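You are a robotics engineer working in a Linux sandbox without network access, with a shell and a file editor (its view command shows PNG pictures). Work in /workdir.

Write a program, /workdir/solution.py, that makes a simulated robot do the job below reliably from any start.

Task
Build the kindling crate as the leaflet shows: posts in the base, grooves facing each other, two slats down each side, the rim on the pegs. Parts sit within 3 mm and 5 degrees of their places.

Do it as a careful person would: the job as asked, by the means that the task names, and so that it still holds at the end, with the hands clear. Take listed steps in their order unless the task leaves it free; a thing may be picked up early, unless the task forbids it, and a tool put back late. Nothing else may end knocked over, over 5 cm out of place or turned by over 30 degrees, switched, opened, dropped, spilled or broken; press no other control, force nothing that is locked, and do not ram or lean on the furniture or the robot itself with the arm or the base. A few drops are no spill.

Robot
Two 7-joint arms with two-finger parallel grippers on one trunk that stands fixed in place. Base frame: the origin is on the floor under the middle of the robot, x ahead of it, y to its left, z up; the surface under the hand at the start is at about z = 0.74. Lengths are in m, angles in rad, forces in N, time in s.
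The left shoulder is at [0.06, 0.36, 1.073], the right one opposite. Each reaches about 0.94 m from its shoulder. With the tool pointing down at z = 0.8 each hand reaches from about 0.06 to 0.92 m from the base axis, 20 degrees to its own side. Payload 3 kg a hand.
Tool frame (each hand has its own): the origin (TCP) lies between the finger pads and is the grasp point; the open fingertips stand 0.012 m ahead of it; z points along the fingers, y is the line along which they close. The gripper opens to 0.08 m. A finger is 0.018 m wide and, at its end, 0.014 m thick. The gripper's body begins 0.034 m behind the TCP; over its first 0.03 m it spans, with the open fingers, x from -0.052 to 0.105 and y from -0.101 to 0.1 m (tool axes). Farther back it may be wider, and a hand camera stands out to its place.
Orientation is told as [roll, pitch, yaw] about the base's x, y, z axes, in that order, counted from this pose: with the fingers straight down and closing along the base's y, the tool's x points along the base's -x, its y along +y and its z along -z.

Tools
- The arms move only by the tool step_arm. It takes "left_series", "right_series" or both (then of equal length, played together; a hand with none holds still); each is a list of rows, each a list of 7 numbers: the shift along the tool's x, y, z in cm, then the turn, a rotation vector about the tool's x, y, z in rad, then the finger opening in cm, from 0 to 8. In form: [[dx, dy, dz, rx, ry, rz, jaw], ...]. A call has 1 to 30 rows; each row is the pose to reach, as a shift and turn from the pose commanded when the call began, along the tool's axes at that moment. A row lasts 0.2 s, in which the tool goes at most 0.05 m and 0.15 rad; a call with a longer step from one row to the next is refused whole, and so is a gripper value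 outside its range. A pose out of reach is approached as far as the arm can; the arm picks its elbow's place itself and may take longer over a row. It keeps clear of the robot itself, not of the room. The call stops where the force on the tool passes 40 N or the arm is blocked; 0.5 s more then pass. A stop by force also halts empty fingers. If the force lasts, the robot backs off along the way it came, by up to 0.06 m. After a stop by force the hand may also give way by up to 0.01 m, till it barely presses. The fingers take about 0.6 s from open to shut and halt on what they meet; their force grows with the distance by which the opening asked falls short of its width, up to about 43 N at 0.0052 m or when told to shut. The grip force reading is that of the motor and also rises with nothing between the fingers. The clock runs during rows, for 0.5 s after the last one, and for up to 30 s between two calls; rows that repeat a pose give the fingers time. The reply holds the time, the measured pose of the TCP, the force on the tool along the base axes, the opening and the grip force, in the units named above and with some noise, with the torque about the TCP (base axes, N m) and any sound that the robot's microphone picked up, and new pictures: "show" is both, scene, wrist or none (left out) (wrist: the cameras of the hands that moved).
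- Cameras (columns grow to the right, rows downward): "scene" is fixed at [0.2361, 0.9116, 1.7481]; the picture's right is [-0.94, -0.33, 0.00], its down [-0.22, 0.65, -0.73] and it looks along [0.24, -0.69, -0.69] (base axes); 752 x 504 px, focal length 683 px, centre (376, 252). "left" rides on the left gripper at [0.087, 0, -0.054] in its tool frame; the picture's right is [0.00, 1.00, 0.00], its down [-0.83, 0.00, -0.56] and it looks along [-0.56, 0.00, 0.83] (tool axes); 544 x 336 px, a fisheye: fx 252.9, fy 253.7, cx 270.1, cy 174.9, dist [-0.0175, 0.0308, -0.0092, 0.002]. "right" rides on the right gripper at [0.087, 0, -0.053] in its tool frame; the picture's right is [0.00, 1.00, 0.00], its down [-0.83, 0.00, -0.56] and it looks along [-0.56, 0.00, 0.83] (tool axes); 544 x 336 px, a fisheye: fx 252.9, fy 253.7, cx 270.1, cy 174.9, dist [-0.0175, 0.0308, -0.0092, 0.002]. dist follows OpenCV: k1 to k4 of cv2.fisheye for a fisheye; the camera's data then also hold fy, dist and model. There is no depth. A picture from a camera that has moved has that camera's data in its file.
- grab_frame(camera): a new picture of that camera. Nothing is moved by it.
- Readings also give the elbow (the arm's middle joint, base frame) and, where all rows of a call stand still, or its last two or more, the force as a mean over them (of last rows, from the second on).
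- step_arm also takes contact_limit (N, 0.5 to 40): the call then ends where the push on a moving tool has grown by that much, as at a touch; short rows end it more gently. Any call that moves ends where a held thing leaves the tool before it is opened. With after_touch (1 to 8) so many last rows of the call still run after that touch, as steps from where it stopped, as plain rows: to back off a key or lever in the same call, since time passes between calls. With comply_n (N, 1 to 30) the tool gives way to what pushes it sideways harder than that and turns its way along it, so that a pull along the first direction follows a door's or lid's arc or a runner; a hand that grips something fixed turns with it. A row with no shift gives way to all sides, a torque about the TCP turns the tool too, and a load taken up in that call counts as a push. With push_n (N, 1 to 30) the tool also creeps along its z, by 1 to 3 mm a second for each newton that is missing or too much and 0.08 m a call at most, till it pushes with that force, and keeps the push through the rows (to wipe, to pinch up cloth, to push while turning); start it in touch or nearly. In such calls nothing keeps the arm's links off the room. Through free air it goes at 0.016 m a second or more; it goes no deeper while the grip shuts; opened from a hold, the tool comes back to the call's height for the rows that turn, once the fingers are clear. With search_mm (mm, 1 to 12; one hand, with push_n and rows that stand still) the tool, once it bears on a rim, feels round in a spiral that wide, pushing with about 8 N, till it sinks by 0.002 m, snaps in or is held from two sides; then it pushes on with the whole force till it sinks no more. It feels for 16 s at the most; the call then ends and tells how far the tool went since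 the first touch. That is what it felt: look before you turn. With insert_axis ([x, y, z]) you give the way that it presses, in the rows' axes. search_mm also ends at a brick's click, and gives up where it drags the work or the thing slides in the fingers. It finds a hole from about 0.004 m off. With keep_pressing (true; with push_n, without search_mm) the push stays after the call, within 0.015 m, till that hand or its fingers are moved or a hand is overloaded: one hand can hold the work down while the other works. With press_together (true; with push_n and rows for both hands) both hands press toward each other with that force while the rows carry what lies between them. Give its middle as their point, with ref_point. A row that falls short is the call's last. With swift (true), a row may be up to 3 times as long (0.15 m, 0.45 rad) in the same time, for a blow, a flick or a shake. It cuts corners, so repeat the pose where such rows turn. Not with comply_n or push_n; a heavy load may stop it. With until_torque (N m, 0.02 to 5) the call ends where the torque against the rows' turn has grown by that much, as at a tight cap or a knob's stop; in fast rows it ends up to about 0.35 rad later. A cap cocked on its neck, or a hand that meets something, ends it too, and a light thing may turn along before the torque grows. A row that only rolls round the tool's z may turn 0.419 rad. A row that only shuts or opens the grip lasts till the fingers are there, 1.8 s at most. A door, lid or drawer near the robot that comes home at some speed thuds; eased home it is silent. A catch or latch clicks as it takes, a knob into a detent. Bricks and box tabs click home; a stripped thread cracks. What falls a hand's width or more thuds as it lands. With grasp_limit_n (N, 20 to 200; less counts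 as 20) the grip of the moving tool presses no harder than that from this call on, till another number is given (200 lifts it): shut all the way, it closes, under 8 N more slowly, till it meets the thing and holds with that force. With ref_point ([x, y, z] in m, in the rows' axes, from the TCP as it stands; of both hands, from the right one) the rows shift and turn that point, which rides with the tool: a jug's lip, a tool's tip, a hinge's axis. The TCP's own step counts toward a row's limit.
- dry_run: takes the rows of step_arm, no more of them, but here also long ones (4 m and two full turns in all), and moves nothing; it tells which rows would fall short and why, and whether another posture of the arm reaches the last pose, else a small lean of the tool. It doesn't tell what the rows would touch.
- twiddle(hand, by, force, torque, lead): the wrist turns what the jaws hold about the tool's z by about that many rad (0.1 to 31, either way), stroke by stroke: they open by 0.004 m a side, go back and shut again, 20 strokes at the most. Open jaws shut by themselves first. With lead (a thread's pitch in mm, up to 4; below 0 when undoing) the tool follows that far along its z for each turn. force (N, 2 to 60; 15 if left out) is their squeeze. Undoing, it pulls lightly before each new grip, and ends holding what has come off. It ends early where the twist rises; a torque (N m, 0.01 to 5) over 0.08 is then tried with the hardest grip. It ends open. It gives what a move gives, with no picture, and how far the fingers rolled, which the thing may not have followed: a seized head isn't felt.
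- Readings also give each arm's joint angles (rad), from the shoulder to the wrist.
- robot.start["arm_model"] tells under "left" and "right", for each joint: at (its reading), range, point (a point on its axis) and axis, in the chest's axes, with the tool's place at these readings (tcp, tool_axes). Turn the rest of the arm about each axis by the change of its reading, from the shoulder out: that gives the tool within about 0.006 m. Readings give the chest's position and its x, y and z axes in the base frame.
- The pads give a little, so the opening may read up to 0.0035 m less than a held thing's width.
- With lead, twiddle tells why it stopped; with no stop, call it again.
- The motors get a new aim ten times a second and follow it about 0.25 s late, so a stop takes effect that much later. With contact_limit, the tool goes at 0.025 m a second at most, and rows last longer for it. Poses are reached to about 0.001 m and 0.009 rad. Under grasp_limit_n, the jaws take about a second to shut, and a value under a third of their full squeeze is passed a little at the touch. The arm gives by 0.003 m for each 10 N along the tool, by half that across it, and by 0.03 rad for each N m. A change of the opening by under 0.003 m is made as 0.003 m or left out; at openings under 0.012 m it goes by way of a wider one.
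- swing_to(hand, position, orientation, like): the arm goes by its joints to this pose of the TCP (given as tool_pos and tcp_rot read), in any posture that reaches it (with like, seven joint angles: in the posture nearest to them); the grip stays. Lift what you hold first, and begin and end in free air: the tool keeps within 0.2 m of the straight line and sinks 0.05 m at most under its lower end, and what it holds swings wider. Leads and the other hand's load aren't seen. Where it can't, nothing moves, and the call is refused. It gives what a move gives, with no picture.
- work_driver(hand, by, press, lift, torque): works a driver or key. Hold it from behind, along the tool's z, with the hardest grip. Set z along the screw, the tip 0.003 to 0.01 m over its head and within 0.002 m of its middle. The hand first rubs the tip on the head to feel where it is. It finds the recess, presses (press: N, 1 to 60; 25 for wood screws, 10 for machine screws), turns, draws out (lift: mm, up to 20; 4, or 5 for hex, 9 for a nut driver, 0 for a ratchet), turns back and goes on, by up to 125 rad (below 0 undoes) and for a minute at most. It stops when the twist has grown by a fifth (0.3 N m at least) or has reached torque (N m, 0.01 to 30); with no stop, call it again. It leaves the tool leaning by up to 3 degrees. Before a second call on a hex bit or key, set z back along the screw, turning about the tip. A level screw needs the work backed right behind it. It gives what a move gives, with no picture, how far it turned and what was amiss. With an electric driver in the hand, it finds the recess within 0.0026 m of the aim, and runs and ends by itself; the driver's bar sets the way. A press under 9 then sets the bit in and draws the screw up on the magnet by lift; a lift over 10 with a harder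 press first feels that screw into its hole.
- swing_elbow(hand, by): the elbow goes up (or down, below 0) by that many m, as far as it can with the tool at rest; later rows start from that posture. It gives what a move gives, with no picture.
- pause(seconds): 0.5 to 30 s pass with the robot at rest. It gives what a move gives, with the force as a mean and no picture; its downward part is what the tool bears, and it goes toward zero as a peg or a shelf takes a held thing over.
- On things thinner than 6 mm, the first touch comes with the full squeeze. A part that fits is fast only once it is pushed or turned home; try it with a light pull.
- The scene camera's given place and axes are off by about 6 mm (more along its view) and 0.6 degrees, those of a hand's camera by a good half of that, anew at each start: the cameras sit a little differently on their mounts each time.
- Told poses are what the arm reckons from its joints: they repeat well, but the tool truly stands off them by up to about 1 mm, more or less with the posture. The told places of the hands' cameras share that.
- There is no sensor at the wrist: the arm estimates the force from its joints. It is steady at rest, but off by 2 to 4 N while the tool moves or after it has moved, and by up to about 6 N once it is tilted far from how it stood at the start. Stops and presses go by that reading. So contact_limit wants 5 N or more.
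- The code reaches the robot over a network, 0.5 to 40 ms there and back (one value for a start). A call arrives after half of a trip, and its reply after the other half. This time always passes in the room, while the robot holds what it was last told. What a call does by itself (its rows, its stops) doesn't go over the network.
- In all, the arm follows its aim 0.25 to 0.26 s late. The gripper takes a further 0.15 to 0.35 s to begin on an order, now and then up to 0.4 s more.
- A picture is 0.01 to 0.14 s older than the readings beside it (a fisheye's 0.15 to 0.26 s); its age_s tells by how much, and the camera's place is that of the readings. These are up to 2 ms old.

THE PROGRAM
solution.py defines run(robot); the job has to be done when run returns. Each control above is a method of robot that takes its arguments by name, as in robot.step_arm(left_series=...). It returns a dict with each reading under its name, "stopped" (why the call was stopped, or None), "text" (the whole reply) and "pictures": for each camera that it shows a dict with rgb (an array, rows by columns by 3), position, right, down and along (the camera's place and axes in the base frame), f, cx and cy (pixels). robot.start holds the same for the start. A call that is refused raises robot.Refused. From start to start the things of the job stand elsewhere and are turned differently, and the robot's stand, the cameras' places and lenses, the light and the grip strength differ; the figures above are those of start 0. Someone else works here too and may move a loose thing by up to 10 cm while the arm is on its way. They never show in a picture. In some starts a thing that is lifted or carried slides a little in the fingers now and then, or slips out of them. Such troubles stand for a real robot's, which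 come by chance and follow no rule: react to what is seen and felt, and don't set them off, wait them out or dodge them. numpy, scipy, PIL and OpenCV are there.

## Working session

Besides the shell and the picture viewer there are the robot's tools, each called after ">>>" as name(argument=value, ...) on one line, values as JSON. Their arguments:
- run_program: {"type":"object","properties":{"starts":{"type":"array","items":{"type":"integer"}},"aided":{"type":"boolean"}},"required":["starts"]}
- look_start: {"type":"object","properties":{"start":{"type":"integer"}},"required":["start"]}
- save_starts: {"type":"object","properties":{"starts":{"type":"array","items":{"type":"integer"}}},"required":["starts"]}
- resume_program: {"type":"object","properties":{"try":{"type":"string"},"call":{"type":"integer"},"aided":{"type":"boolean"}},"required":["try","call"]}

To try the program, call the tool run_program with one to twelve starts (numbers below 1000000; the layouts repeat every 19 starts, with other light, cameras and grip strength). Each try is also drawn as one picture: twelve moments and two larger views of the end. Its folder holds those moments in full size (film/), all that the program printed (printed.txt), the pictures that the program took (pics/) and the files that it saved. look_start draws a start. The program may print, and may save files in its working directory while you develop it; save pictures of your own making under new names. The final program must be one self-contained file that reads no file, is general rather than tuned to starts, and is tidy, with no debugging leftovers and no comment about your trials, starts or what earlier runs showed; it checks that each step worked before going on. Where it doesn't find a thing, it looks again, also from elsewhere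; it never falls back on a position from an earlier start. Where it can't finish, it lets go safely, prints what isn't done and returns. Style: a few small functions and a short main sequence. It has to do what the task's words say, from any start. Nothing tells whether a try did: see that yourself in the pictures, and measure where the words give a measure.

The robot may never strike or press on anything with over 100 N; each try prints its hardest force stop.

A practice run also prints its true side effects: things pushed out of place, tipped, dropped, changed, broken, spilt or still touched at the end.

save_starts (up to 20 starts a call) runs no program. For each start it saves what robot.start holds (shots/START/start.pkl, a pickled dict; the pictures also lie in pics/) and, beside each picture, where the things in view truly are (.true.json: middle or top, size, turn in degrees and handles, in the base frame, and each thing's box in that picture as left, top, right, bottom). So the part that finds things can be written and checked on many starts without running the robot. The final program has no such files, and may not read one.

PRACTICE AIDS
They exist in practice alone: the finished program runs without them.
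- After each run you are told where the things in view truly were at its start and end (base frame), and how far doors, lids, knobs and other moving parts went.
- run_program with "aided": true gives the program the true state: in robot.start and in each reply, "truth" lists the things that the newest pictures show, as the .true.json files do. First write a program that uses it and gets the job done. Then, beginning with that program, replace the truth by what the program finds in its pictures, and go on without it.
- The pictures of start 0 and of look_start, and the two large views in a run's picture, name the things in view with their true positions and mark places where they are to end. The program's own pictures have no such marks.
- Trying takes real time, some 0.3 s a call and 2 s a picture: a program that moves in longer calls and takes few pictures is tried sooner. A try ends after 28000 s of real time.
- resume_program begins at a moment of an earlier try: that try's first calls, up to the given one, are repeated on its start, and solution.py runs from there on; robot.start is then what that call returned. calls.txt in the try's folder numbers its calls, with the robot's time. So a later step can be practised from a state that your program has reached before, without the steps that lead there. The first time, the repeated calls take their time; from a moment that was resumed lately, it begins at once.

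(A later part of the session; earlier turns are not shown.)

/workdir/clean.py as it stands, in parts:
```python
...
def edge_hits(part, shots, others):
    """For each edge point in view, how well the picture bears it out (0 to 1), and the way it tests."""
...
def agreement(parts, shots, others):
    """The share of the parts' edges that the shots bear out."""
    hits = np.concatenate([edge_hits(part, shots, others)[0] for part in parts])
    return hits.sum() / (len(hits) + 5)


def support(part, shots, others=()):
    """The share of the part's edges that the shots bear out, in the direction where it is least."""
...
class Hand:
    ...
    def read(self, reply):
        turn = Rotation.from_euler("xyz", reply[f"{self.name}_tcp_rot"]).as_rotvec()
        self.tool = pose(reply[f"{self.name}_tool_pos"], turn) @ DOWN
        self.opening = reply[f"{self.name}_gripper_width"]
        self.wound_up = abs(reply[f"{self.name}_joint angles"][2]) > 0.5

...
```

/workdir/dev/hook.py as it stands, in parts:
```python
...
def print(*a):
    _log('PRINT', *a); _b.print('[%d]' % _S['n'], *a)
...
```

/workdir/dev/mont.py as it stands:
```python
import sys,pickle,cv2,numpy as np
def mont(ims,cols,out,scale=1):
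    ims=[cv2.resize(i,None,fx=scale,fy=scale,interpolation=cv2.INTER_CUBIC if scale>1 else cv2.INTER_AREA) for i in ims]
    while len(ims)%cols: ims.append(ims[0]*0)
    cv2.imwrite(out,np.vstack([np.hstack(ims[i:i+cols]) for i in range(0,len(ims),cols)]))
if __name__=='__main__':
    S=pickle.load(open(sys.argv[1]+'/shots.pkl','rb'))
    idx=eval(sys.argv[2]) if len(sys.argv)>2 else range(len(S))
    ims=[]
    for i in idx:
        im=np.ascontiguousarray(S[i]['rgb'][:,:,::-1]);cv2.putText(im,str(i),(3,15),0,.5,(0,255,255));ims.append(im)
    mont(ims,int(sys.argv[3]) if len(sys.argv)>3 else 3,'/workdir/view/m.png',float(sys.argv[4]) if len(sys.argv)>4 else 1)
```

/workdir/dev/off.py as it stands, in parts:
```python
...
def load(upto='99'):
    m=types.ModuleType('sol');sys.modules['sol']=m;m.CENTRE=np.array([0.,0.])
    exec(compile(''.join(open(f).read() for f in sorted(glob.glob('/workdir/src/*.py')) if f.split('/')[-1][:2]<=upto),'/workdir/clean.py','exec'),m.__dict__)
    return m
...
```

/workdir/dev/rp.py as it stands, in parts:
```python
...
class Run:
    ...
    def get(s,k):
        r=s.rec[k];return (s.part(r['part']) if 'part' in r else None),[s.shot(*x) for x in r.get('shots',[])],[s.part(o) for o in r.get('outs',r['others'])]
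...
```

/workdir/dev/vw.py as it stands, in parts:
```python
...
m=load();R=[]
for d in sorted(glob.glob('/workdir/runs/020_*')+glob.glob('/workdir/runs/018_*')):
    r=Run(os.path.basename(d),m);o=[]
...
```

>>> run_program(starts=[21,24,26,27,29,30,35,36], aided=true)

```text
start 21: the program ran to its end; ended at 1252 s after 613 calls; force stops 0; side effects: none; picture: runs/021_start21/film.png
truly, at the start (base frame, m): crate base middle [0.616, 0.085, 0.749], turned -93.0 degrees; grooved post middle [0.581, 0.287, 0.803], turned 4.0 degrees; grooved post middle [0.413, 0.156, 0.803], turned 146.0 degrees; grooved post middle [0.465, 0.327, 0.803], turned 134.0 degrees; grooved post middle [0.519, 0.418, 0.803], turned -116.0 degrees; long slat middle [0.511, -0.179, 0.762], turned -91.0 degrees; long slat middle [0.407, -0.04, 0.762], turned -62.0 degrees; long slat middle [0.605, -0.202, 0.762], turned -77.0 degrees; long slat middle [0.801, 0.078, 0.762], turned 50.0 degrees; short slat middle [0.707, -0.23, 0.762], turned 66.0 degrees; short slat middle [0.824, -0.046, 0.762], turned -161.0 degrees; short slat middle [0.81, -0.141, 0.762], turned -136.0 degrees; short slat middle [0.69, -0.404, 0.762], turned 22.0 degrees; crate rim middle [0.764, 0.395, 0.748], turned -54.0 degrees
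truly, at the end (base frame, m): crate base middle [0.616, 0.087, 0.749], turned -93.0 degrees; grooved post middle [0.686, 0.183, 0.805], turned 178.0 degrees; grooved post middle [0.546, -0.01, 0.805], turned -3.0 degrees; grooved post middle [0.676, -0.017, 0.805], turned 87.0 degrees; grooved post middle [0.556, 0.19, 0.805], turned -93.0 degrees; long slat middle [0.681, 0.082, 0.824], turned -93.0 degrees; long slat middle [0.552, 0.089, 0.78], turned -93.0 degrees; long slat middle [0.551, 0.089, 0.824], turned -93.0 degrees; long slat middle [0.681, 0.083, 0.78], turned 87.0 degrees; short slat middle [0.611, -0.013, 0.78], turned 177.0 degrees; short slat middle [0.621, 0.187, 0.824], turned 177.0 degrees; short slat middle [0.61, -0.013, 0.824], turned -3.0 degrees; short slat middle [0.62, 0.186, 0.78], turned -3.0 degrees; crate rim middle [0.617, 0.086, 0.855], turned -93.0 degrees
[88] DROP over base [0.6  0.09 0.98]
[90] Trying again: forced drop.
[151] Found a post that had fallen.
[224] DROP over rim [0.75 0.45 0.98]
[226] Trying again: forced drop.
[275] Found a post that had fallen.
[613] The crate is built.
calls 613 pics 171 real 1835 cpu 100 seated 13

start 24: the program ran to its end; ended at 1353 s after 653 calls; force stops 0; side effects: none; picture: runs/021_start24/film.png
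truly, at the start (base frame, m): crate base middle [0.57, 0.05, 0.749], turned -90.0 degrees; grooved post middle [0.697, 0.075, 0.803], turned -75.0 degrees; grooved post middle [0.765, 0.072, 0.803], turned -150.0 degrees; grooved post middle [0.43, 0.41, 0.803], turned -129.0 degrees; grooved post middle [0.359, 0.313, 0.803], turned -167.0 degrees; long slat middle [0.462, -0.293, 0.762], turned 61.0 degrees; long slat middle [0.626, -0.238, 0.762], turned -89.0 degrees; long slat middle [0.577, -0.223, 0.762], turned -77.0 degrees; long slat middle [0.382, 0.046, 0.762], turned 152.0 degrees; short slat middle [0.759, -0.285, 0.762], turned 121.0 degrees; short slat middle [0.728, -0.188, 0.762], turned -8.0 degrees; short slat middle [0.731, -0.004, 0.762], turned -171.0 degrees; short slat middle [0.659, -0.326, 0.762], turned -90.0 degrees; crate rim middle [0.645, 0.446, 0.748], turned -138.0 degrees
truly, at the end (base frame, m): crate base middle [0.57, 0.051, 0.749], turned -90.0 degrees; grooved post middle [0.504, -0.05, 0.805], turned 0.0 degrees; grooved post middle [0.505, 0.151, 0.805], turned -91.0 degrees; grooved post middle [0.635, 0.15, 0.805], turned -180.0 degrees; grooved post middle [0.635, -0.05, 0.805], turned 90.0 degrees; long slat middle [0.635, 0.05, 0.78], turned 90.0 degrees; long slat middle [0.635, 0.049, 0.824], turned -90.0 degrees; long slat middle [0.505, 0.05, 0.824], turned -90.0 degrees; long slat middle [0.505, 0.05, 0.78], turned -90.0 degrees; short slat middle [0.569, -0.049, 0.78], turned 180.0 degrees; short slat middle [0.569, -0.049, 0.824], turned 0.0 degrees; short slat middle [0.569, 0.151, 0.78], turned 180.0 degrees; short slat middle [0.57, 0.15, 0.824], turned -180.0 degrees; crate rim middle [0.57, 0.05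, 0.855], turned 90.0 degrees
[57] DROP over rim [0.6  0.46 0.98]
[59] Trying again: forced drop.
[127] Found a post that had fallen.
[169] Trying again: stopped in row 6 (left hand): the held thing left the tool; the commanded pose is now the measured one.
[236] Found a post that had fallen.
[326] Trying again: the left hand fell short.
[653] The crate is built.
calls 653 pics 186 real 1974 cpu 108 seated 13

start 26: the program ran to its end; ended at 2104 s after 975 calls; force stops 0; side effects: none; picture: runs/021_start26/film.png
truly, at the start (base frame, m): crate base middle [0.701, 0.067, 0.749], turned -173.0 degrees; grooved post middle [0.486, 0.119, 0.803], turned 65.0 degrees; grooved post middle [0.507, 0.425, 0.803], turned 160.0 degrees; grooved post middle [0.562, 0.293, 0.803], turned 69.0 degrees; grooved post middle [0.417, 0.471, 0.803], turned 177.0 degrees; long slat middle [0.671, -0.095, 0.762], turned -28.0 degrees; long slat middle [0.405, -0.161, 0.762], turned -3.0 degrees; long slat middle [0.595, -0.273, 0.762], turned 32.0 degrees; long slat middle [0.518, -0.438, 0.762], turned 35.0 degrees; short slat middle [0.676, -0.185, 0.762], turned -6.0 degrees; short slat middle [0.785, -0.451, 0.762], turned 122.0 degrees; short slat middle [0.826, -0.18, 0.762], turned 22.0 degrees; short slat middle [0.749, -0.323, 0.762], turned 14.0 degrees; crate rim middle [0.731, 0.307, 0.748], turned 0.0 degrees
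truly, at the end (base frame, m): crate base middle [0.66, 0.068, 0.749], turned -174.0 degrees; grooved post middle [0.767, 0.014, 0.805], turned 97.0 degrees; grooved post middle [0.568, -0.007, 0.805], turned 6.0 degrees; grooved post middle [0.553, 0.122, 0.805], turned -84.0 degrees; grooved post middle [0.752, 0.144, 0.805], turned -173.0 degrees; long slat middle [0.666, 0.004, 0.824], turned -174.0 degrees; long slat middle [0.652, 0.132, 0.824], turned -174.0 degrees; long slat middle [0.653, 0.133, 0.78], turned -174.0 degrees; long slat middle [0.667, 0.004, 0.78], turned -174.0 degrees; short slat middle [0.561, 0.058, 0.78], turned -84.0 degrees; short slat middle [0.561, 0.058, 0.824], turned 96.0 degrees; short slat middle [0.76, 0.078, 0.824], turned 96.0 degrees; short slat middle [0.759, 0.079, 0.78], turned -84.0 degrees; crate rim middle [0.66, 0.068, 0.855], turned 6.0 degrees
[66] Trying again: stopped in row 4 (left hand): the held thing left the tool; the commanded pose is now the measured one.
[134] DROP over long slat [ 0.42 -0.17  0.98]
[136] Trying again: forced drop.
[212] Found a long slat that had fallen.
[224] Found a post that had fallen.
[236] Trying again: stopped in row 4 (left hand): the held thing left the tool; the commanded pose is now the measured one.
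[275] Trying again: stopped in row 4 (left hand): the held thing left the tool; the commanded pose is now the measured one.
[341] Found a post that had fallen.
[387] DROP over base [0.68 0.13 0.98]
[389] Trying again: forced drop.
[455] Found a post that had fallen.
[616] Trying again: a long slat slid in the fingers.
[892] Trying again: a long slat slid in the fingers.
[903] Trying again: a long slat slid in the fingers.
[914] Trying again: a long slat slid in the fingers.
[975] The crate is built.
calls 975 pics 263 real 2923 cpu 189 seated 13

start 27: the program ran to its end; ended at 1934 s after 891 calls; force stops 0; side effects: none; picture: runs/021_start27/film.png
truly, at the start (base frame, m): crate base middle [0.73, 0.106, 0.749], turned 178.0 degrees; grooved post middle [0.428, 0.488, 0.803], turned 116.0 degrees; grooved post middle [0.531, 0.265, 0.803], turned 165.0 degrees; grooved post middle [0.619, 0.253, 0.803], turned 125.0 degrees; grooved post middle [0.452, 0.28, 0.803], turned -117.0 degrees; long slat middle [0.59, -0.157, 0.762], turned 89.0 degrees; long slat middle [0.55, -0.197, 0.762], turned -83.0 degrees; long slat middle [0.689, -0.092, 0.762], turned -98.0 degrees; long slat middle [0.828, -0.229, 0.762], turned -174.0 degrees; short slat middle [0.468, 0.008, 0.762], turned 180.0 degrees; short slat middle [0.774, -0.073, 0.762], turned 87.0 degrees; short slat middle [0.913, 0.144, 0.762], turned -99.0 degrees; short slat middle [0.864, -0.167, 0.762], turned 11.0 degrees; crate rim middle [0.799, 0.382, 0.748], turned 65.0 degrees
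truly, at the end (base frame, m): crate base middle [0.688, 0.103, 0.749], turned 178.0 degrees; grooved post middle [0.79, 0.164, 0.805], turned 178.0 degrees; grooved post middle [0.586, 0.041, 0.805], turned -2.0 degrees; grooved post middle [0.59, 0.171, 0.805], turned -92.0 degrees; grooved post middle [0.786, 0.035, 0.805], turned 87.0 degrees; long slat middle [0.69, 0.167, 0.78], turned 178.0 degrees; long slat middle [0.685, 0.038, 0.824], turned -2.0 degrees; long slat middle [0.685, 0.038, 0.78], turned -2.0 degrees; long slat middle [0.689, 0.167, 0.824], turned 178.0 degrees; short slat middle [0.588, 0.105, 0.78], turned 88.0 degrees; short slat middle [0.588, 0.105, 0.824], turned 88.0 degrees; short slat middle [0.788, 0.099, 0.78], turned -92.0 degrees; short slat middle [0.789, 0.099, 0.824], turned 89.0 degrees; crate rim middle [0.688, 0.103, 0.855], turned 178.0 degrees
[131] DROP over base [0.71 0.12 0.98]
[133] Trying again: forced drop.
[194] Found a post that had fallen.
[232] Trying again: stopped in row 12 (left hand): the held thing left the tool; the commanded pose is now the measured one.
[297] Found a post that had fallen.
[335] Trying again: a post is not where it was.
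[390] Found a post that had fallen.
[406] DROP over long slat [ 0.69 -0.01  0.97]
[408] Trying again: forced drop.
[456] Found a post that had fallen.
[891] The crate is built.
calls 891 pics 248 real 2612 cpu 204 seated 13

start 29: the program ran to its end; ended at 1483 s after 705 calls; force stops 0; side effects: none; picture: runs/021_start29/film.png
truly, at the start (base frame, m): crate base middle [0.609, 0.091, 0.749], turned -90.0 degrees; grooved post middle [0.599, 0.3, 0.803], turned -31.0 degrees; grooved post middle [0.589, 0.515, 0.803], turned -141.0 degrees; grooved post middle [0.801, 0.229, 0.803], turned -179.0 degrees; grooved post middle [0.443, 0.184, 0.803], turned 114.0 degrees; long slat middle [0.385, -0.057, 0.762], turned -32.0 degrees; long slat middle [0.809, -0.327, 0.762], turned -159.0 degrees; long slat middle [0.493, -0.226, 0.762], turned 139.0 degrees; long slat middle [0.812, 0.089, 0.762], turned -93.0 degrees; short slat middle [0.721, -0.09, 0.762], turned 1.0 degrees; short slat middle [0.761, 0.127, 0.762], turned 86.0 degrees; short slat middle [0.534, -0.097, 0.762], turned 12.0 degrees; short slat middle [0.685, -0.14, 0.762], turned 177.0 degrees; crate rim middle [0.788, 0.463, 0.748], turned 70.0 degrees
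truly, at the end (base frame, m): crate base middle [0.608, 0.092, 0.749], turned -90.0 degrees; grooved post middle [0.544, -0.008, 0.805], turned 0.0 degrees; grooved post middle [0.673, 0.192, 0.805], turned -180.0 degrees; grooved post middle [0.543, 0.191, 0.805], turned -89.0 degrees; grooved post middle [0.674, -0.008, 0.805], turned 90.0 degrees; long slat middle [0.543, 0.091, 0.78], turned -90.0 degrees; long slat middle [0.544, 0.091, 0.824], turned -90.0 degrees; long slat middle [0.674, 0.092, 0.78], turned 90.0 degrees; long slat middle [0.673, 0.093, 0.824], turned -90.0 degrees; short slat middle [0.61, -0.008, 0.78], turned 0.0 degrees; short slat middle [0.39, -0.001, 0.793], turned 45.0 degrees; short slat middle [0.61, -0.008, 0.824], turned -180.0 degrees; short slat middle [0.608, 0.192, 0.78], turned 1.0 degrees; crate rim middle [0.788, 0.463, 0.748], turned 70.0 degrees
[111] DROP over base [0.58 0.07 0.98]
[113] Trying again: forced drop.
[173] Found a post that had fallen.
[248] DROP over short slat [0.41 0.33 0.98]
[250] Trying again: forced drop.
[317] Found a short slat that had fallen.
[328] Found a post that had fallen.
[491] Trying again: a short slat slid in the fingers.
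[539] Trying again: a short slat slid in the fingers.
[607] Trying again: a short slat slid in the fingers.
[693] Trying again: the left hand fell short.
[694] Trying again: the left hand fell short.
[695] Trying again: the left hand fell short.
[696] Trying again: the left hand fell short.
[697] Trying again: the left hand fell short.
[698] Trying again: the left hand fell short.
[699] Trying again: the left hand fell short.
[700] Trying again: the left hand fell short.
[701] Trying again: the left hand fell short.
[705] Not done; still to be built in: short slat, rim.
calls 705 pics 191 real 2142 cpu 142 seated 11

start 30: the program ran to its end; ended at 1833 s after 831 calls; force stops 0; side effects: none; picture: runs/021_start30/film.png
truly, at the start (base frame, m): crate base middle [0.583, -0.041, 0.749], turned -90.0 degrees; grooved post middle [0.552, 0.134, 0.803], turned -7.0 degrees; grooved post middle [0.452, 0.011, 0.803], turned -85.0 degrees; grooved post middle [0.426, 0.107, 0.803], turned 180.0 degrees; grooved post middle [0.518, 0.233, 0.803], turned 167.0 degrees; long slat middle [0.611, -0.329, 0.762], turned -69.0 degrees; long slat middle [0.764, -0.487, 0.762], turned 95.0 degrees; long slat middle [0.468, -0.325, 0.762], turned -30.0 degrees; long slat middle [0.729, 0.017, 0.762], turned 113.0 degrees; short slat middle [0.831, -0.227, 0.762], turned 122.0 degrees; short slat middle [0.825, -0.097, 0.762], turned -89.0 degrees; short slat middle [0.908, -0.384, 0.762], turned -56.0 degrees; short slat middle [0.734, -0.273, 0.762], turned -111.0 degrees; crate rim middle [0.752, 0.277, 0.748], turned 90.0 degrees
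truly, at the end (base frame, m): crate base middle [0.583, -0.041, 0.749], turned -90.0 degrees; grooved post middle [0.648, -0.141, 0.805], turned 90.0 degrees; grooved post middle [0.648, 0.059, 0.805], turned 179.0 degrees; grooved post middle [0.518, -0.141, 0.805], turned 0.0 degrees; grooved post middle [0.518, 0.059, 0.805], turned -91.0 degrees; long slat middle [0.648, -0.042, 0.78], turned -90.0 degrees; long slat middle [0.518, -0.042, 0.78], turned 90.0 degrees; long slat middle [0.518, -0.042, 0.824], turned -90.0 degrees; long slat middle [0.648, -0.042, 0.824], turned 90.0 degrees; short slat middle [0.583, 0.059, 0.78], turned 0.0 degrees; short slat middle [0.584, -0.141, 0.824], turned 1.0 degrees; short slat middle [0.583, 0.059, 0.824], turned 0.0 degrees; short slat middle [0.583, -0.141, 0.78], turned 0.0 degrees; crate rim middle [0.583, -0.041, 0.855], turned 90.0 degrees
[120] DROP over base [ 0.6  -0.    0.98]
[122] Trying again: forced drop.
[245] Found a post that had fallen.
[316] DROP over rim [ 0.77 -0.01  0.94]
[318] Trying again: forced drop.
[367] Found a long slat that had fallen.
[377] Found a post that had fallen.
[542] Trying again: a short slat slid in the fingers.
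[650] Trying again: a short slat slid in the fingers.
[781] Trying again: the fingers met something over a rim.
[831] The crate is built.
calls 831 pics 225 real 2442 cpu 163 seated 13

start 35: the program ran to its end; ended at 1376 s after 661 calls; force stops 0; side effects: none; picture: runs/021_start35/film.png
truly, at the start (base frame, m): crate base middle [0.627, 0.123, 0.749], turned 171.0 degrees; grooved post middle [0.502, 0.574, 0.803], turned -74.0 degrees; grooved post middle [0.397, 0.34, 0.803], turned -26.0 degrees; grooved post middle [0.371, 0.249, 0.803], turned 69.0 degrees; grooved post middle [0.31, 0.377, 0.803], turned -120.0 degrees; long slat middle [0.457, -0.264, 0.762], turned -22.0 degrees; long slat middle [0.627, -0.098, 0.762], turned 82.0 degrees; long slat middle [0.765, -0.186, 0.762], turned 178.0 degrees; long slat middle [0.41, 0.062, 0.762], turned 66.0 degrees; short slat middle [0.7, -0.336, 0.762], turned 50.0 degrees; short slat middle [0.795, 0.187, 0.762], turned 98.0 degrees; short slat middle [0.764, -0.105, 0.762], turned -79.0 degrees; short slat middle [0.673, -0.246, 0.762], turned 160.0 degrees; crate rim middle [0.699, 0.445, 0.748], turned 56.0 degrees
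truly, at the end (base frame, m): crate base middle [0.628, 0.124, 0.749], turned 171.0 degrees; grooved post middle [0.54, 0.204, 0.805], turned -99.0 degrees; grooved post middle [0.519, 0.075, 0.805], turned -9.0 degrees; grooved post middle [0.717, 0.044, 0.805], turned 81.0 degrees; grooved post middle [0.737, 0.172, 0.805], turned 171.0 degrees; long slat middle [0.638, 0.188, 0.78], turned -9.0 degrees; long slat middle [0.618, 0.06, 0.78], turned 171.0 degrees; long slat middle [0.617, 0.06, 0.824], turned 171.0 degrees; long slat middle [0.639, 0.187, 0.824], turned -9.0 degrees; short slat middle [0.529, 0.139, 0.78], turned 81.0 degrees; short slat middle [0.727, 0.108, 0.824], turned 81.0 degrees; short slat middle [0.727, 0.108, 0.78], turned 81.0 degrees; short slat middle [0.529, 0.139, 0.824], turned 81.0 degrees; crate rim middle [0.628, 0.124, 0.855], turned -9.0 degrees
[112] Trying again: stopped in row 14 (left hand): the held thing left the tool; the commanded pose is now the measured one.
[165] Found a post that had fallen.
[210] DROP over long slat [0.43 0.04 0.91]
[212] Trying again: forced drop.
[267] Found a long slat that had fallen.
[279] Found a post that had fallen.
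[393] Trying again: a short slat slid in the fingers.
[517] Trying again: a short slat slid in the fingers.
[661] The crate is built.
calls 661 pics 182 real 2000 cpu 119 seated 13

start 36: the program ran to its end; ended at 2285 s after 1005 calls; force stops 0; side effects: none; picture: runs/021_start36/film.png
truly, at the start (base frame, m): crate base middle [0.387, -0.03, 0.749], turned 176.0 degrees; grooved post middle [0.513, 0.126, 0.803], turned -50.0 degrees; grooved post middle [0.358, 0.303, 0.803], turned -175.0 degrees; grooved post middle [0.461, 0.321, 0.803], turned 117.0 degrees; grooved post middle [0.523, 0.322, 0.803], turned 107.0 degrees; long slat middle [0.586, -0.429, 0.762], turned -149.0 degrees; long slat middle [0.693, -0.313, 0.762], turned 92.0 degrees; long slat middle [0.337, -0.275, 0.762], turned 149.0 degrees; long slat middle [0.527, -0.27, 0.762], turned 29.0 degrees; short slat middle [0.807, -0.012, 0.762], turned -73.0 degrees; short slat middle [0.752, -0.008, 0.762], turned 83.0 degrees; short slat middle [0.59, -0.019, 0.762], turned -39.0 degrees; short slat middle [0.888, -0.295, 0.762], turned -126.0 degrees; crate rim middle [0.688, 0.266, 0.748], turned 90.0 degrees
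truly, at the end (base frame, m): crate base middle [0.386, -0.021, 0.749], turned 174.0 degrees; grooved post middle [0.293, 0.054, 0.805], turned -96.0 degrees; grooved post middle [0.479, -0.095, 0.805], turned 84.0 degrees; grooved post middle [0.492, 0.034, 0.805], turned 174.0 degrees; grooved post middle [0.28, -0.075, 0.805], turned -6.0 degrees; long slat middle [0.38, -0.085, 0.78], turned 174.0 degrees; long slat middle [0.393, 0.044, 0.824], turned -6.0 degrees; long slat middle [0.38, -0.085, 0.824], turned 174.0 degrees; long slat middle [0.393, 0.044, 0.78], turned -6.0 degrees; short slat middle [0.486, -0.031, 0.824], turned -96.0 degrees; short slat middle [0.485, -0.03, 0.78], turned 84.0 degrees; short slat middle [0.286, -0.01, 0.824], turned 84.0 degrees; short slat middle [0.286, -0.01, 0.78], turned -96.0 degrees; crate rim middle [0.386, -0.021, 0.855], turned 174.0 degrees
[59] Trying again: a post slid in the fingers.
[75] Trying again: a post caught on its way in.
[78] Trying again: the left hand fell short.
[155] Found a post that had fallen.
[162] Trying again: the fingers met something over a post.
[164] Trying again: the left hand fell short.
[196] Trying again: the fingers met something over a post.
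[373] Found a post that had fallen.
[418] DROP over base [0.35 0.01 0.98]
[420] Trying again: forced drop.
[489] Found a post that had fallen.
[568] DROP over short slat [ 0.59 -0.02  0.94]
[570] Trying again: forced drop.
[624] Found a short slat that had fallen.
[637] Found a post that had fallen.
[791] Trying again: a short slat slid in the fingers.
[1005] The crate is built.
calls 1005 pics 270 real 3011 cpu 198 seated 13
```

```bash
cd /workdir && T(){ awk -v a=$2 -v b=$3 '{n=substr($1,2)+0; if(n>=a&&n<=b)print}' runs/$1/log.txt | grep -v -e "slat (.*) $" -e 'slid#' | cut -c1-230 | sed 's/ [0-9]*s\]/]/;s/  */ /g'; }; T 021_start29 675 696; tail -n 4 runs/021_start29/calls.txt | cut -c1-300; echo; T 021_start24 318 327; echo; T 021_start36 50 79; T 021_start36 155 165;  T 021_start36 188 197; echo; T 021_start30 770 782
```

```text
[675] guarded 4 pos [0.4423, 0.319, 0.7558] F [-0.9, 0.6, 3.7] w 0.0455
[676] gripped w 0.0333 F 36.0
[678] SET DOWN short slat (0.3900 0.0000 0.7930 | -135.0 90.0 0.0) left onward 9.9
[682] load true-est [ 0.5 -0.7 -1. ] tilt 90/89.9
[683] guarded 5 pos [0.383, -0.0072, 0.799] F [-0.8, 2.4, 1.5] w 0.0333
[684] guarded 5 pos [0.3826, -0.0067, 0.7929] F [-1.2, 2.9, 4.4] w 0.0333
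[690] refit#239 short slat [190, 191] sup 0.76 [ 0.8 0.5 0. -0.1 -1. 15.6]
[690] PICK short slat (0.3908 0.0005 0.7930 | -144.2 89.9 -8.3) left cost 6.8 grasp (0.0090 0.0000 0.0120 | 0.0 -45.0 0.0) [2.19, 0.972, -1.223]
[693] TEXT left hand out of reach, approached as far as the arm can: row 11 (row 11: joint 4, 6 at its end (1 is at the shoulder); short by 0.001 m and 0.052 rad)
[693] gripped w 0.0263 F 0.0
[693] PRINT Trying again: the left hand fell short.
[693] TAKE STOCK from shot 192
[694] TEXT left hand out of reach, approached as far as the arm can: row 10 (row 10: the arm would meet the robot's body; short by 0.018 m and 0.087 rad)
[694] base (0.6086 0.0916 0.7489 | -0.0 -0.0 90.4) 
[694] rim (0.7885 0.4624 0.7479 | -0.1 -0.0 70.3) 
[694] stock#240 mounts [ 0.7 4.2 -0.6 0.4 -8.8 -2.1] [-0.2 -0.9 -4.3 -1.2 2.2 -3.4]
[694] PRINT Trying again: the left hand fell short.
[694] TAKE STOCK from shot 192
[695] TEXT left hand out of reach, approached as far as the arm can: row 2 (row 2: the arm would meet the robot's body; short by 0.004 m and 0.017 rad)
[695] base (0.6086 0.0916 0.7489 | -0.0 -0.0 90.4) 
[695] rim (0.7885 0.4624 0.7479 | -0.1 -0.0 70.3) 
[695] stock#241 mounts [ 0.7 4.2 -0.6 0.4 -8.8 -2.1] [-0.2 -0.9 -4.3 -1.2 2.2 -3.4]
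[695] PRINT Trying again: the left hand fell short.
[695] TAKE STOCK from shot 192
[696] TEXT left hand out of reach, approached as far as the arm can: row 2 (row 2: the arm would meet the robot's body; short by 0.005 m and 0.017 rad)
[696] base (0.6086 0.0916 0.7489 | -0.0 -0.0 90.4) 
[696] rim (0.7885 0.4624 0.7479 | -0.1 -0.0 70.3) 
[696] stock#242 mounts [ 0.7 4.2 -0.6 0.4 -8.8 -2.1] [-0.2 -0.9 -4.3 -1.2 2.2 -3.4]
[696] PRINT Trying again: the left hand fell short.
[696] TAKE STOCK from shot 192
702 1480.4 s step_arm
703 1481.3 s step_arm
704 1482.2 s step_arm
705 1483.0 s step_arm

[319] refit#133 post held [97] sup 0.81 [-0.7 -0. 0.5 -2.1 5. 1.8]
[319] load true-est [ 0.1 -0.4 -1. ] tilt 0/0.3
[320] guarded 5 pos [0.3573, -0.1014, 0.8381] F [-1.9, -2.5, -1.6] w 0.0355
[321] guarded 5 pos [0.358, -0.101, 0.831] F [-1.9, -1.6, -1.1] w 0.0355
[326] TEXT left hand out of reach, approached as far as the arm can: row 3 (row 3: the arm would meet the other arm; short by 0.008 m and 0.0 rad)
[326] PRINT Trying again: the left hand fell short.
[326] TAKE STOCK from shot 99

[52] refit#16 post [17, 18] sup 0.88 [ 0.2 0.6 0.1 -0.9 -0.3 -2.6]
[54] guarded 10 pos [0.5131, 0.1257, 0.8357] F [0.8, 1.7, -0.2] w 0.0499
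[55] gripped w 0.0359 F 37.9
[57] INSERT post [-100. 65. 56.] left polar [-0.94 0.39 0.84 -0. -0.01 0.1 ]
[59] refit#18 post held [20] sup 0.35 [ 2.2 -0.5 8.1 3.9 37. -3.2]
[59] load true-est [-1.4 0. 19. ] tilt 1/0.4
[59] PRINT Trying again: a post slid in the fingers.
[66] refit#19 post held [22] sup 0.97 [-2.2 0. 20.9 -0.3 -8.1 -0. ]
[66] INSPECT [-2.2 0. 20.2 -2.9 1.2 0.6] true-est [ 0. -0.1 -0.8] tilt 10/10.3
[66] INSERT post [-100. 65. 56.] left polar [-0.94 0.39 0.86 -0.01 -0. 0.09]
[70] refit#21 post held [23] sup 0.88 [ 0.4 0.1 0.1 -1.8 -7.1 1.4]
[70] load true-est [ 0.7 0.2 -1.2] tilt 1/0.6
[70] crate#22 [23] hits 1.00/122 [-0.6 -0.7 -0.1 0.9 -1.1 0.9]
[73] refit#24 post held [24] sup 0.85 [ -1.3 0. 0.3 -0.8 -17.5 3.9]
[73] load true-est [ 0.9 -0.2 -0.8] tilt 20/20.5
[73] crate#25 [23, 24] hits 0.98/221 [ 0.1 -0.4 -0. -0.4 0.1 -1.2]
[74] STOPPED stopped in row 17 (left hand): the held thing left the tool; the commanded pose is now the measured one
[74] TEXT stopped in row 17 (left hand): the held thing left the tool; the commanded pose is now the measured one
[74] guarded 20 pos [0.3187, 0.019, 0.8702] F [-0.2, 3.1, 2.4] w 0.0257
[75] PRINT Trying again: a post caught on its way in.
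[77] TAKE STOCK from shot 25
[78] base (0.3869 -0.0295 0.7489 | 0.0 -0.0 -3.5) 
[78] rim (0.6867 0.2663 0.7481 | -0.1 -0.0 90.5) 
[78] post (0.3571 0.3035 0.8031 | -0.0 -0.0 -175.0) 
[78] post (0.4602 0.3208 0.8030 | -0.0 -0.0 117.1) 
[78] post (0.5223 0.3222 0.8030 | 0.0 0.0 107.5) 
[78] stock#26 mounts [ 4.8 -1.1 -6.8 2.6 0.1 3. ] [-0.8 -2. 1.9 -1.5 -4.2 6. ]
[78] PRINT Trying again: the left hand fell short.
[78] TAKE STOCK from shot 25
[155] STRAY#62 post (0.3026 0.0215 0.8147 | -13.2 19.3 -94.6) sup 0.76 first (0.3157 0.0291 0.8175 | -2.6 -11.0 153.0)
[155] PRINT Found a post that had fallen.
[155] base (0.3881 -0.0297 0.7489 | 0.0 0.0 -3.5) 
[155] rim (0.6869 0.2662 0.7481 | -0.0 -0.1 90.5) 
[155] post (0.3574 0.3035 0.8030 | 0.0 -0.0 -175.2) 
[155] post (0.4603 0.3207 0.8030 | 0.0 -0.0 116.5) 
[155] post (0.5223 0.3223 0.8029 | 0.0 -0.0 107.0) 
[155] post (0.3026 0.0215 0.8147 | -13.2 19.3 -94.6) 
[155] stock#63 mounts [ 4.8 -1.1 -6.8 2.6 0.1 3. ] [-0.8 -2. 1.9 -1.5 -4.2 6. ]
[155] PICK post (0.3026 0.0215 0.8147 | -13.2 19.3 -94.6) left cost 8.4 grasp (-0.0000 0.0000 0.0330 | 0.0 -0.0 90.0) [-0.295, -0.487, 1.391]
[157] refit#64 post [48] sup 0.83 [ 0.6 -0.1 -0.8 -1. -2.4 -0.1]
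[160] refit#65 post [48, 49] sup 0.89 [-0.1 0.2 0.5 -0.5 1.2 -3.8]
[162] STOPPED stopped in row 8 (left hand): the force on the tool changed by as much as was asked; the commanded pose now lies on the row's line, as far along as the tool got
[162] TEXT stopped in row 8 (left hand): the force on the tool changed by as much as was asked; the commanded pose now lies on the row's line, as far along as the tool got
[162] guarded 10 pos [0.3105, 0.0075, 0.8648] F [-0.7, 3.2, 0.9] w 0.0499
[162] gripped w 0.0499 F 0.1
[162] PRINT Trying again: the fingers met something over a post.
[162] TAKE STOCK from shot 50
[164] base (0.3881 -0.0297 0.7489 | 0.0 0.0 -3.5) 
[164] rim (0.6869 0.2662 0.7481 | -0.0 -0.1 90.5) 
[164] post (0.3574 0.3035 0.8030 | 0.0 -0.0 -175.2) 
[164] post (0.4603 0.3207 0.8030 | 0.0 -0.0 116.5) 
[164] post (0.5223 0.3223 0.8029 | 0.0 -0.0 107.0) 
[164] post (0.3031 0.0215 0.8144 | -13.2 19.2 -94.8) 
[164] stock#66 mounts [ 4.8 -1.1 -6.8 2.6 0.1 3. ] [-0.8 -2. 1.9 -1.5 -4.2 6. ]
[164] PRINT Trying again: the left hand fell short.
[164] TAKE STOCK from shot 50
[191] refit#82 post [58] sup 0.78 [ -0.2 0.2 0. 15.8 -13.9 3.9]
[194] refit#83 post [58, 59] sup 0.76 [-0.2 -0.3 -0.1 -4.4 4. -6.5]
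[196] STOPPED stopped in row 8 (left hand): the force on the tool changed by as much as was asked; the commanded pose now lies on the row's line, as far along as the tool got
[196] TEXT stopped in row 8 (left hand): the force on the tool changed by as much as was asked; the commanded pose now lies on the row's line, as far along as the tool got
[196] guarded 10 pos [0.306, 0.0043, 0.8632] F [-0.1, 4.6, 1.4] w 0.0499
[196] gripped w 0.0499 F 0.2
[196] PRINT Trying again: the fingers met something over a post.
[196] TAKE STOCK from shot 60

[771] crate#273 [206, 207] hits 0.77/503 [-0.5 -0.5 0.3 1. -1.1 -0.7] [ 0. 0.1 -8.9] [ 0. 0.3 -0.1] [ -0.3 -0.3 -14.7] [ 0.3 -0.3 1.4]
[771] adopt#274 True 0.83 [ 0.1 -0.8 0.4 -1.2 -10.5 5.9]
[771] PICK rim (0.7512 0.2779 0.7481 | 0.0 -0.1 90.4) left cost 4.0 grasp (-0.0000 0.0690 0.0080 | 0.0 20.0 180.0) [-0.297, -0.497, -0.269]
[776] refit#275 rim [208] sup 0.98 [ 0.1 -0.1 0.2 -1.3 -0.9 -0.9]
[779] refit#276 rim [208, 209] sup 0.43 [ 0. 0. -0.1 -0.1 0.3 0.1]
[781] STOPPED stopped in row 4 (left hand): the force on the tool changed by as much as was asked; the commanded pose now lies on the row's line, as far along as the tool got
[781] TEXT stopped in row 4 (left hand): the force on the tool changed by as much as was asked; the commanded pose now lies on the row's line, as far along as the tool got
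[781] guarded 5 pos [0.6838, 0.2766, 0.7707] F [2.1, -0.5, 2.8] w 0.0506
[781] gripped w 0.0506 F 0.9
[781] PRINT Trying again: the fingers met something over a rim.
[781] TAKE STOCK from shot 210
```

```bash
cd /workdir && for s in 26 29 30 35 36; do grep -B1 -A3 "slat slid in" runs/021_start$s/log.txt | grep -e "slid#" -e INSPECT | sed 's/ [0-9]*s\]/]/;s/  */ /g' | paste - - | sed "s/^/$s /"; done
```

```text
26 [624] INSPECT [ 0.1 -0. 1.4 -0.4 0.7 2.9] true-est [ 1.1 -0.9 -1. ] tilt 10/10.1	[899] INSPECT [ 0.8 -0. 1.5 0.1 -3.4 0.1] true-est [-0.7 -0.6 -1.9] tilt 55/54.8
26 [910] INSPECT [ 0.3 -0.1 -0.3 0.1 5.8 -0.4] true-est [-0.3 -1.1 -1.5] tilt 55/55.2	[921] INSPECT [-0.4 -0. -0.2 -0.1 -8. 0.6] true-est [-0.6 -0.9 -1.7] tilt 55/54.9
29 [499] INSPECT [ 0. 0. 0.7 1.4 -12.1 -1.7] true-est [ 0.6 -0.6 -1. ] tilt 10/9.4	[545] INSPECT [-0.3 -0. 0.2 1.6 0.7 -0.5] true-est [ 0.4 -0.5 -0.4] tilt 10/10.0
29 [615] INSPECT [-0.2 0. 0.1 0.3 6.8 0.3] true-est [ 0.4 -0.6 -0.5] tilt 10/10.6	
30 [550] INSPECT [ 0.5 -0. 1.9 -0.6 54.5 -1. ] true-est [ 0.4 0.9 -0.3] tilt 13/13.0	[656] INSPECT [ 2.1 0. 3.3 -1. 65.2 1.9] true-est [ 1.3 -0.6 -0.8] tilt 43/43.6
35 [400] INSPECT [ 1.4 -0. 8.9 0.3 196.2 -0.2] true-est [ 1.6 0.1 -0.5] tilt 21/21.6	[524] INSPECT [-0.4 0.1 0.4 0.1 8.6 -0.3] true-est [ 1.3 -0.5 -0.8] tilt 10/10.6
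36 [798] INSPECT [ 0. -0. -0.3 0.9 -2.9 0.2] true-est [-1. -0.7 1. ] tilt 10/9.9	
```

```bash
cd /workdir && dev/L 021_start30 782 805 | grep "rim (" | head -2; cat > solution.py <<'E'
def run(robot):
    def show(k, r): print(k, r['left_joint angles'], r['left_elbow'], r['left_tool_pos'], r['left_tcp_rot'], r['stopped'], [l[:150] for l in r['text'].split('\n') if not l.startswith(('left_', 'right', 'chest', 't:'))])
    s = robot.start; show('start', s)
    print([j['range'] for j in s.get('arm_model', {}).get('left', {}).get('joints', [])])
    for k in range(2):
        try: show('elbow', robot.swing_elbow(hand='left', by=0.4))
        except robot.Refused as e: print('refused', e)
    p = list(s['left_tool_pos']); p[2] += 0.1
    try: show('swing', robot.swing_to(hand='left', position=p, orientation=[0, 0, -1.2], like=[-0.6, -0.48, 0, 2.47, 0, 1.14, -0.79]))
    except robot.Refused as e: print('refused', e)
E
cd dev; cat > cf.py <<'E'
from rp import *
import types
m=types.ModuleType('sol');sys.modules['sol']=m;exec(open('/workdir/clean.py').read(),m.__dict__);R=[]
for d in sorted(glob.glob('/workdir/runs/02[01]_*')+glob.glob('/workdir/runs/018_*')):
    r=Run(os.path.basename(d),m)
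    for k,x in enumerate(r.rec):
        if x['kind']=='refit' and len(x['shots'])==2 and not x['part'][3] and r.rec[k-1]['kind']=='refit' and len(r.rec[k-1]['shots'])==1 and not r.rec[k-1]['part'][3]:
            p,shots,oth=r.get(k);p.pose=x['out'];h=m.edge_hits(p,shots[-1:],oth)[0]
            R.append((round(m.agreement([p],shots[-1:],oth),2),len(h),round(m.support(p,shots,oth),2),d[-10:],k,p.shape.name))
print(len(R))
for q in sorted(R)[:14]: print(*q)
print(sorted(q[2] for q in R)[:14])
E
OMP_NUM_THREADS=1 nohup python cf.py > /tmp/cf.txt 2>&1 &
```

```text
[799] rim (0.7998 0.2063 0.7481 | -0.1 -0.1 89.3) 
[799] PICK rim (0.7998 0.2063 0.7481 | -0.1 -0.1 89.3) left cost 4.2 grasp (-0.0000 0.0690 0.0080 | 0.0 20.0 180.0) [-0.14, -0.517, -0.41]
```

>>> resume_program(try="021_start29", call=695)

```text
start 29: the program ran to its end; ended at 1481 s after 3 calls; force stops 0; side effects: none; picture: runs/022_start29/film.png
truly, at the start (base frame, m): crate base middle [0.609, 0.091, 0.749], turned -90.0 degrees; grooved post middle [0.599, 0.3, 0.803], turned -31.0 degrees; grooved post middle [0.589, 0.515, 0.803], turned -141.0 degrees; grooved post middle [0.801, 0.229, 0.803], turned -179.0 degrees; grooved post middle [0.443, 0.184, 0.803], turned 114.0 degrees; long slat middle [0.385, -0.057, 0.762], turned -32.0 degrees; long slat middle [0.809, -0.327, 0.762], turned -159.0 degrees; long slat middle [0.493, -0.226, 0.762], turned 139.0 degrees; long slat middle [0.812, 0.089, 0.762], turned -93.0 degrees; short slat middle [0.721, -0.09, 0.762], turned 1.0 degrees; short slat middle [0.761, 0.127, 0.762], turned 86.0 degrees; short slat middle [0.534, -0.097, 0.762], turned 12.0 degrees; short slat middle [0.685, -0.14, 0.762],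 turned 177.0 degrees; crate rim middle [0.788, 0.463, 0.748], turned 70.0 degrees
truly, at the end (base frame, m): crate base middle [0.608, 0.092, 0.749], turned -90.0 degrees; grooved post middle [0.544, -0.008, 0.805], turned 0.0 degrees; grooved post middle [0.673, 0.192, 0.805], turned -180.0 degrees; grooved post middle [0.543, 0.191, 0.805], turned -89.0 degrees; grooved post middle [0.674, -0.008, 0.805], turned 90.0 degrees; long slat middle [0.543, 0.091, 0.78], turned -90.0 degrees; long slat middle [0.544, 0.091, 0.824], turned -90.0 degrees; long slat middle [0.674, 0.092, 0.78], turned 90.0 degrees; long slat middle [0.673, 0.093, 0.824], turned -90.0 degrees; short slat middle [0.61, -0.008, 0.78], turned 0.0 degrees; short slat middle [0.39, -0.001, 0.793], turned 45.0 degrees; short slat middle [0.61, -0.008, 0.824], turned -180.0 degrees; short slat middle [0.608, 0.192, 0.78], turned 1.0 degrees; crate rim middle [0.788, 0.463, 0.748], turned 70.0 degrees
start [2.861, 0.428, -2.032, 2.995, -0.459, -0.349, -1.984] [-0.013, 0.2618, 1.376] [0.3353, 0.0538, 0.941] [0.232, 0.641, 2.969] None ["left hand out of reach, approached as far as the arm can: row 2 (row 2: the arm would meet the robot's body; short by 0.004 m and 0.017 rad)", "left joints allow a turn about the tool's z of: [0.0, -4.014]"]
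[]
elbow [2.861, 0.428, -2.032, 2.995, -0.459, -0.349, -1.984] [-0.0139, 0.2621, 1.3758] [0.3352, 0.0538, 0.9409] [0.232, 0.641, 2.969] None ['left hand out of reach, approached as far as the arm can: row 1']
elbow [2.861, 0.428, -2.032, 2.995, -0.459, -0.349, -1.984] [-0.0139, 0.2621, 1.3758] [0.3353, 0.0538, 0.941] [0.232, 0.641, 2.969] None ['left hand out of reach, approached as far as the arm can: row 1']
swing [0.106, -0.49, 0.696, 2.536, 0.368, 1.025, -0.656] [-0.0381, 0.3171, 1.3811] [0.3352, 0.0541, 1.0409] [-0.005, -0.004, -1.201] None []
```

```bash
cat /tmp/cf.txt | sed 's/np.float64//g'
```

```text
431
0.04 94 0.1 20_start21 123 post
0.08 102 0.21 20_start23 114 post
0.08 110 0.13 21_start27 125 post
0.1 177 0.43 21_start30 276 rim
0.56 73 0.63 21_start30 173 long slat
0.58 124 0.59 20_start30 250 long slat
0.59 114 0.66 21_start26 310 long slat
0.63 100 0.66 20_start33 63 post
0.64 53 0.61 21_start29 237 short slat
0.64 124 0.64 20_start33 240 long slat
0.65 124 0.63 20_start30 231 long slat
0.66 30 0.69 21_start26 314 long slat
0.66 124 0.65 21_start30 263 long slat
0.67 76 0.7 20_start32 243 short slat
[(0.1), (0.13), (0.21), (0.43), (0.53), (0.59), (0.61), (0.62), (0.62), (0.63), (0.63), (0.63), (0.63), (0.64)]
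```

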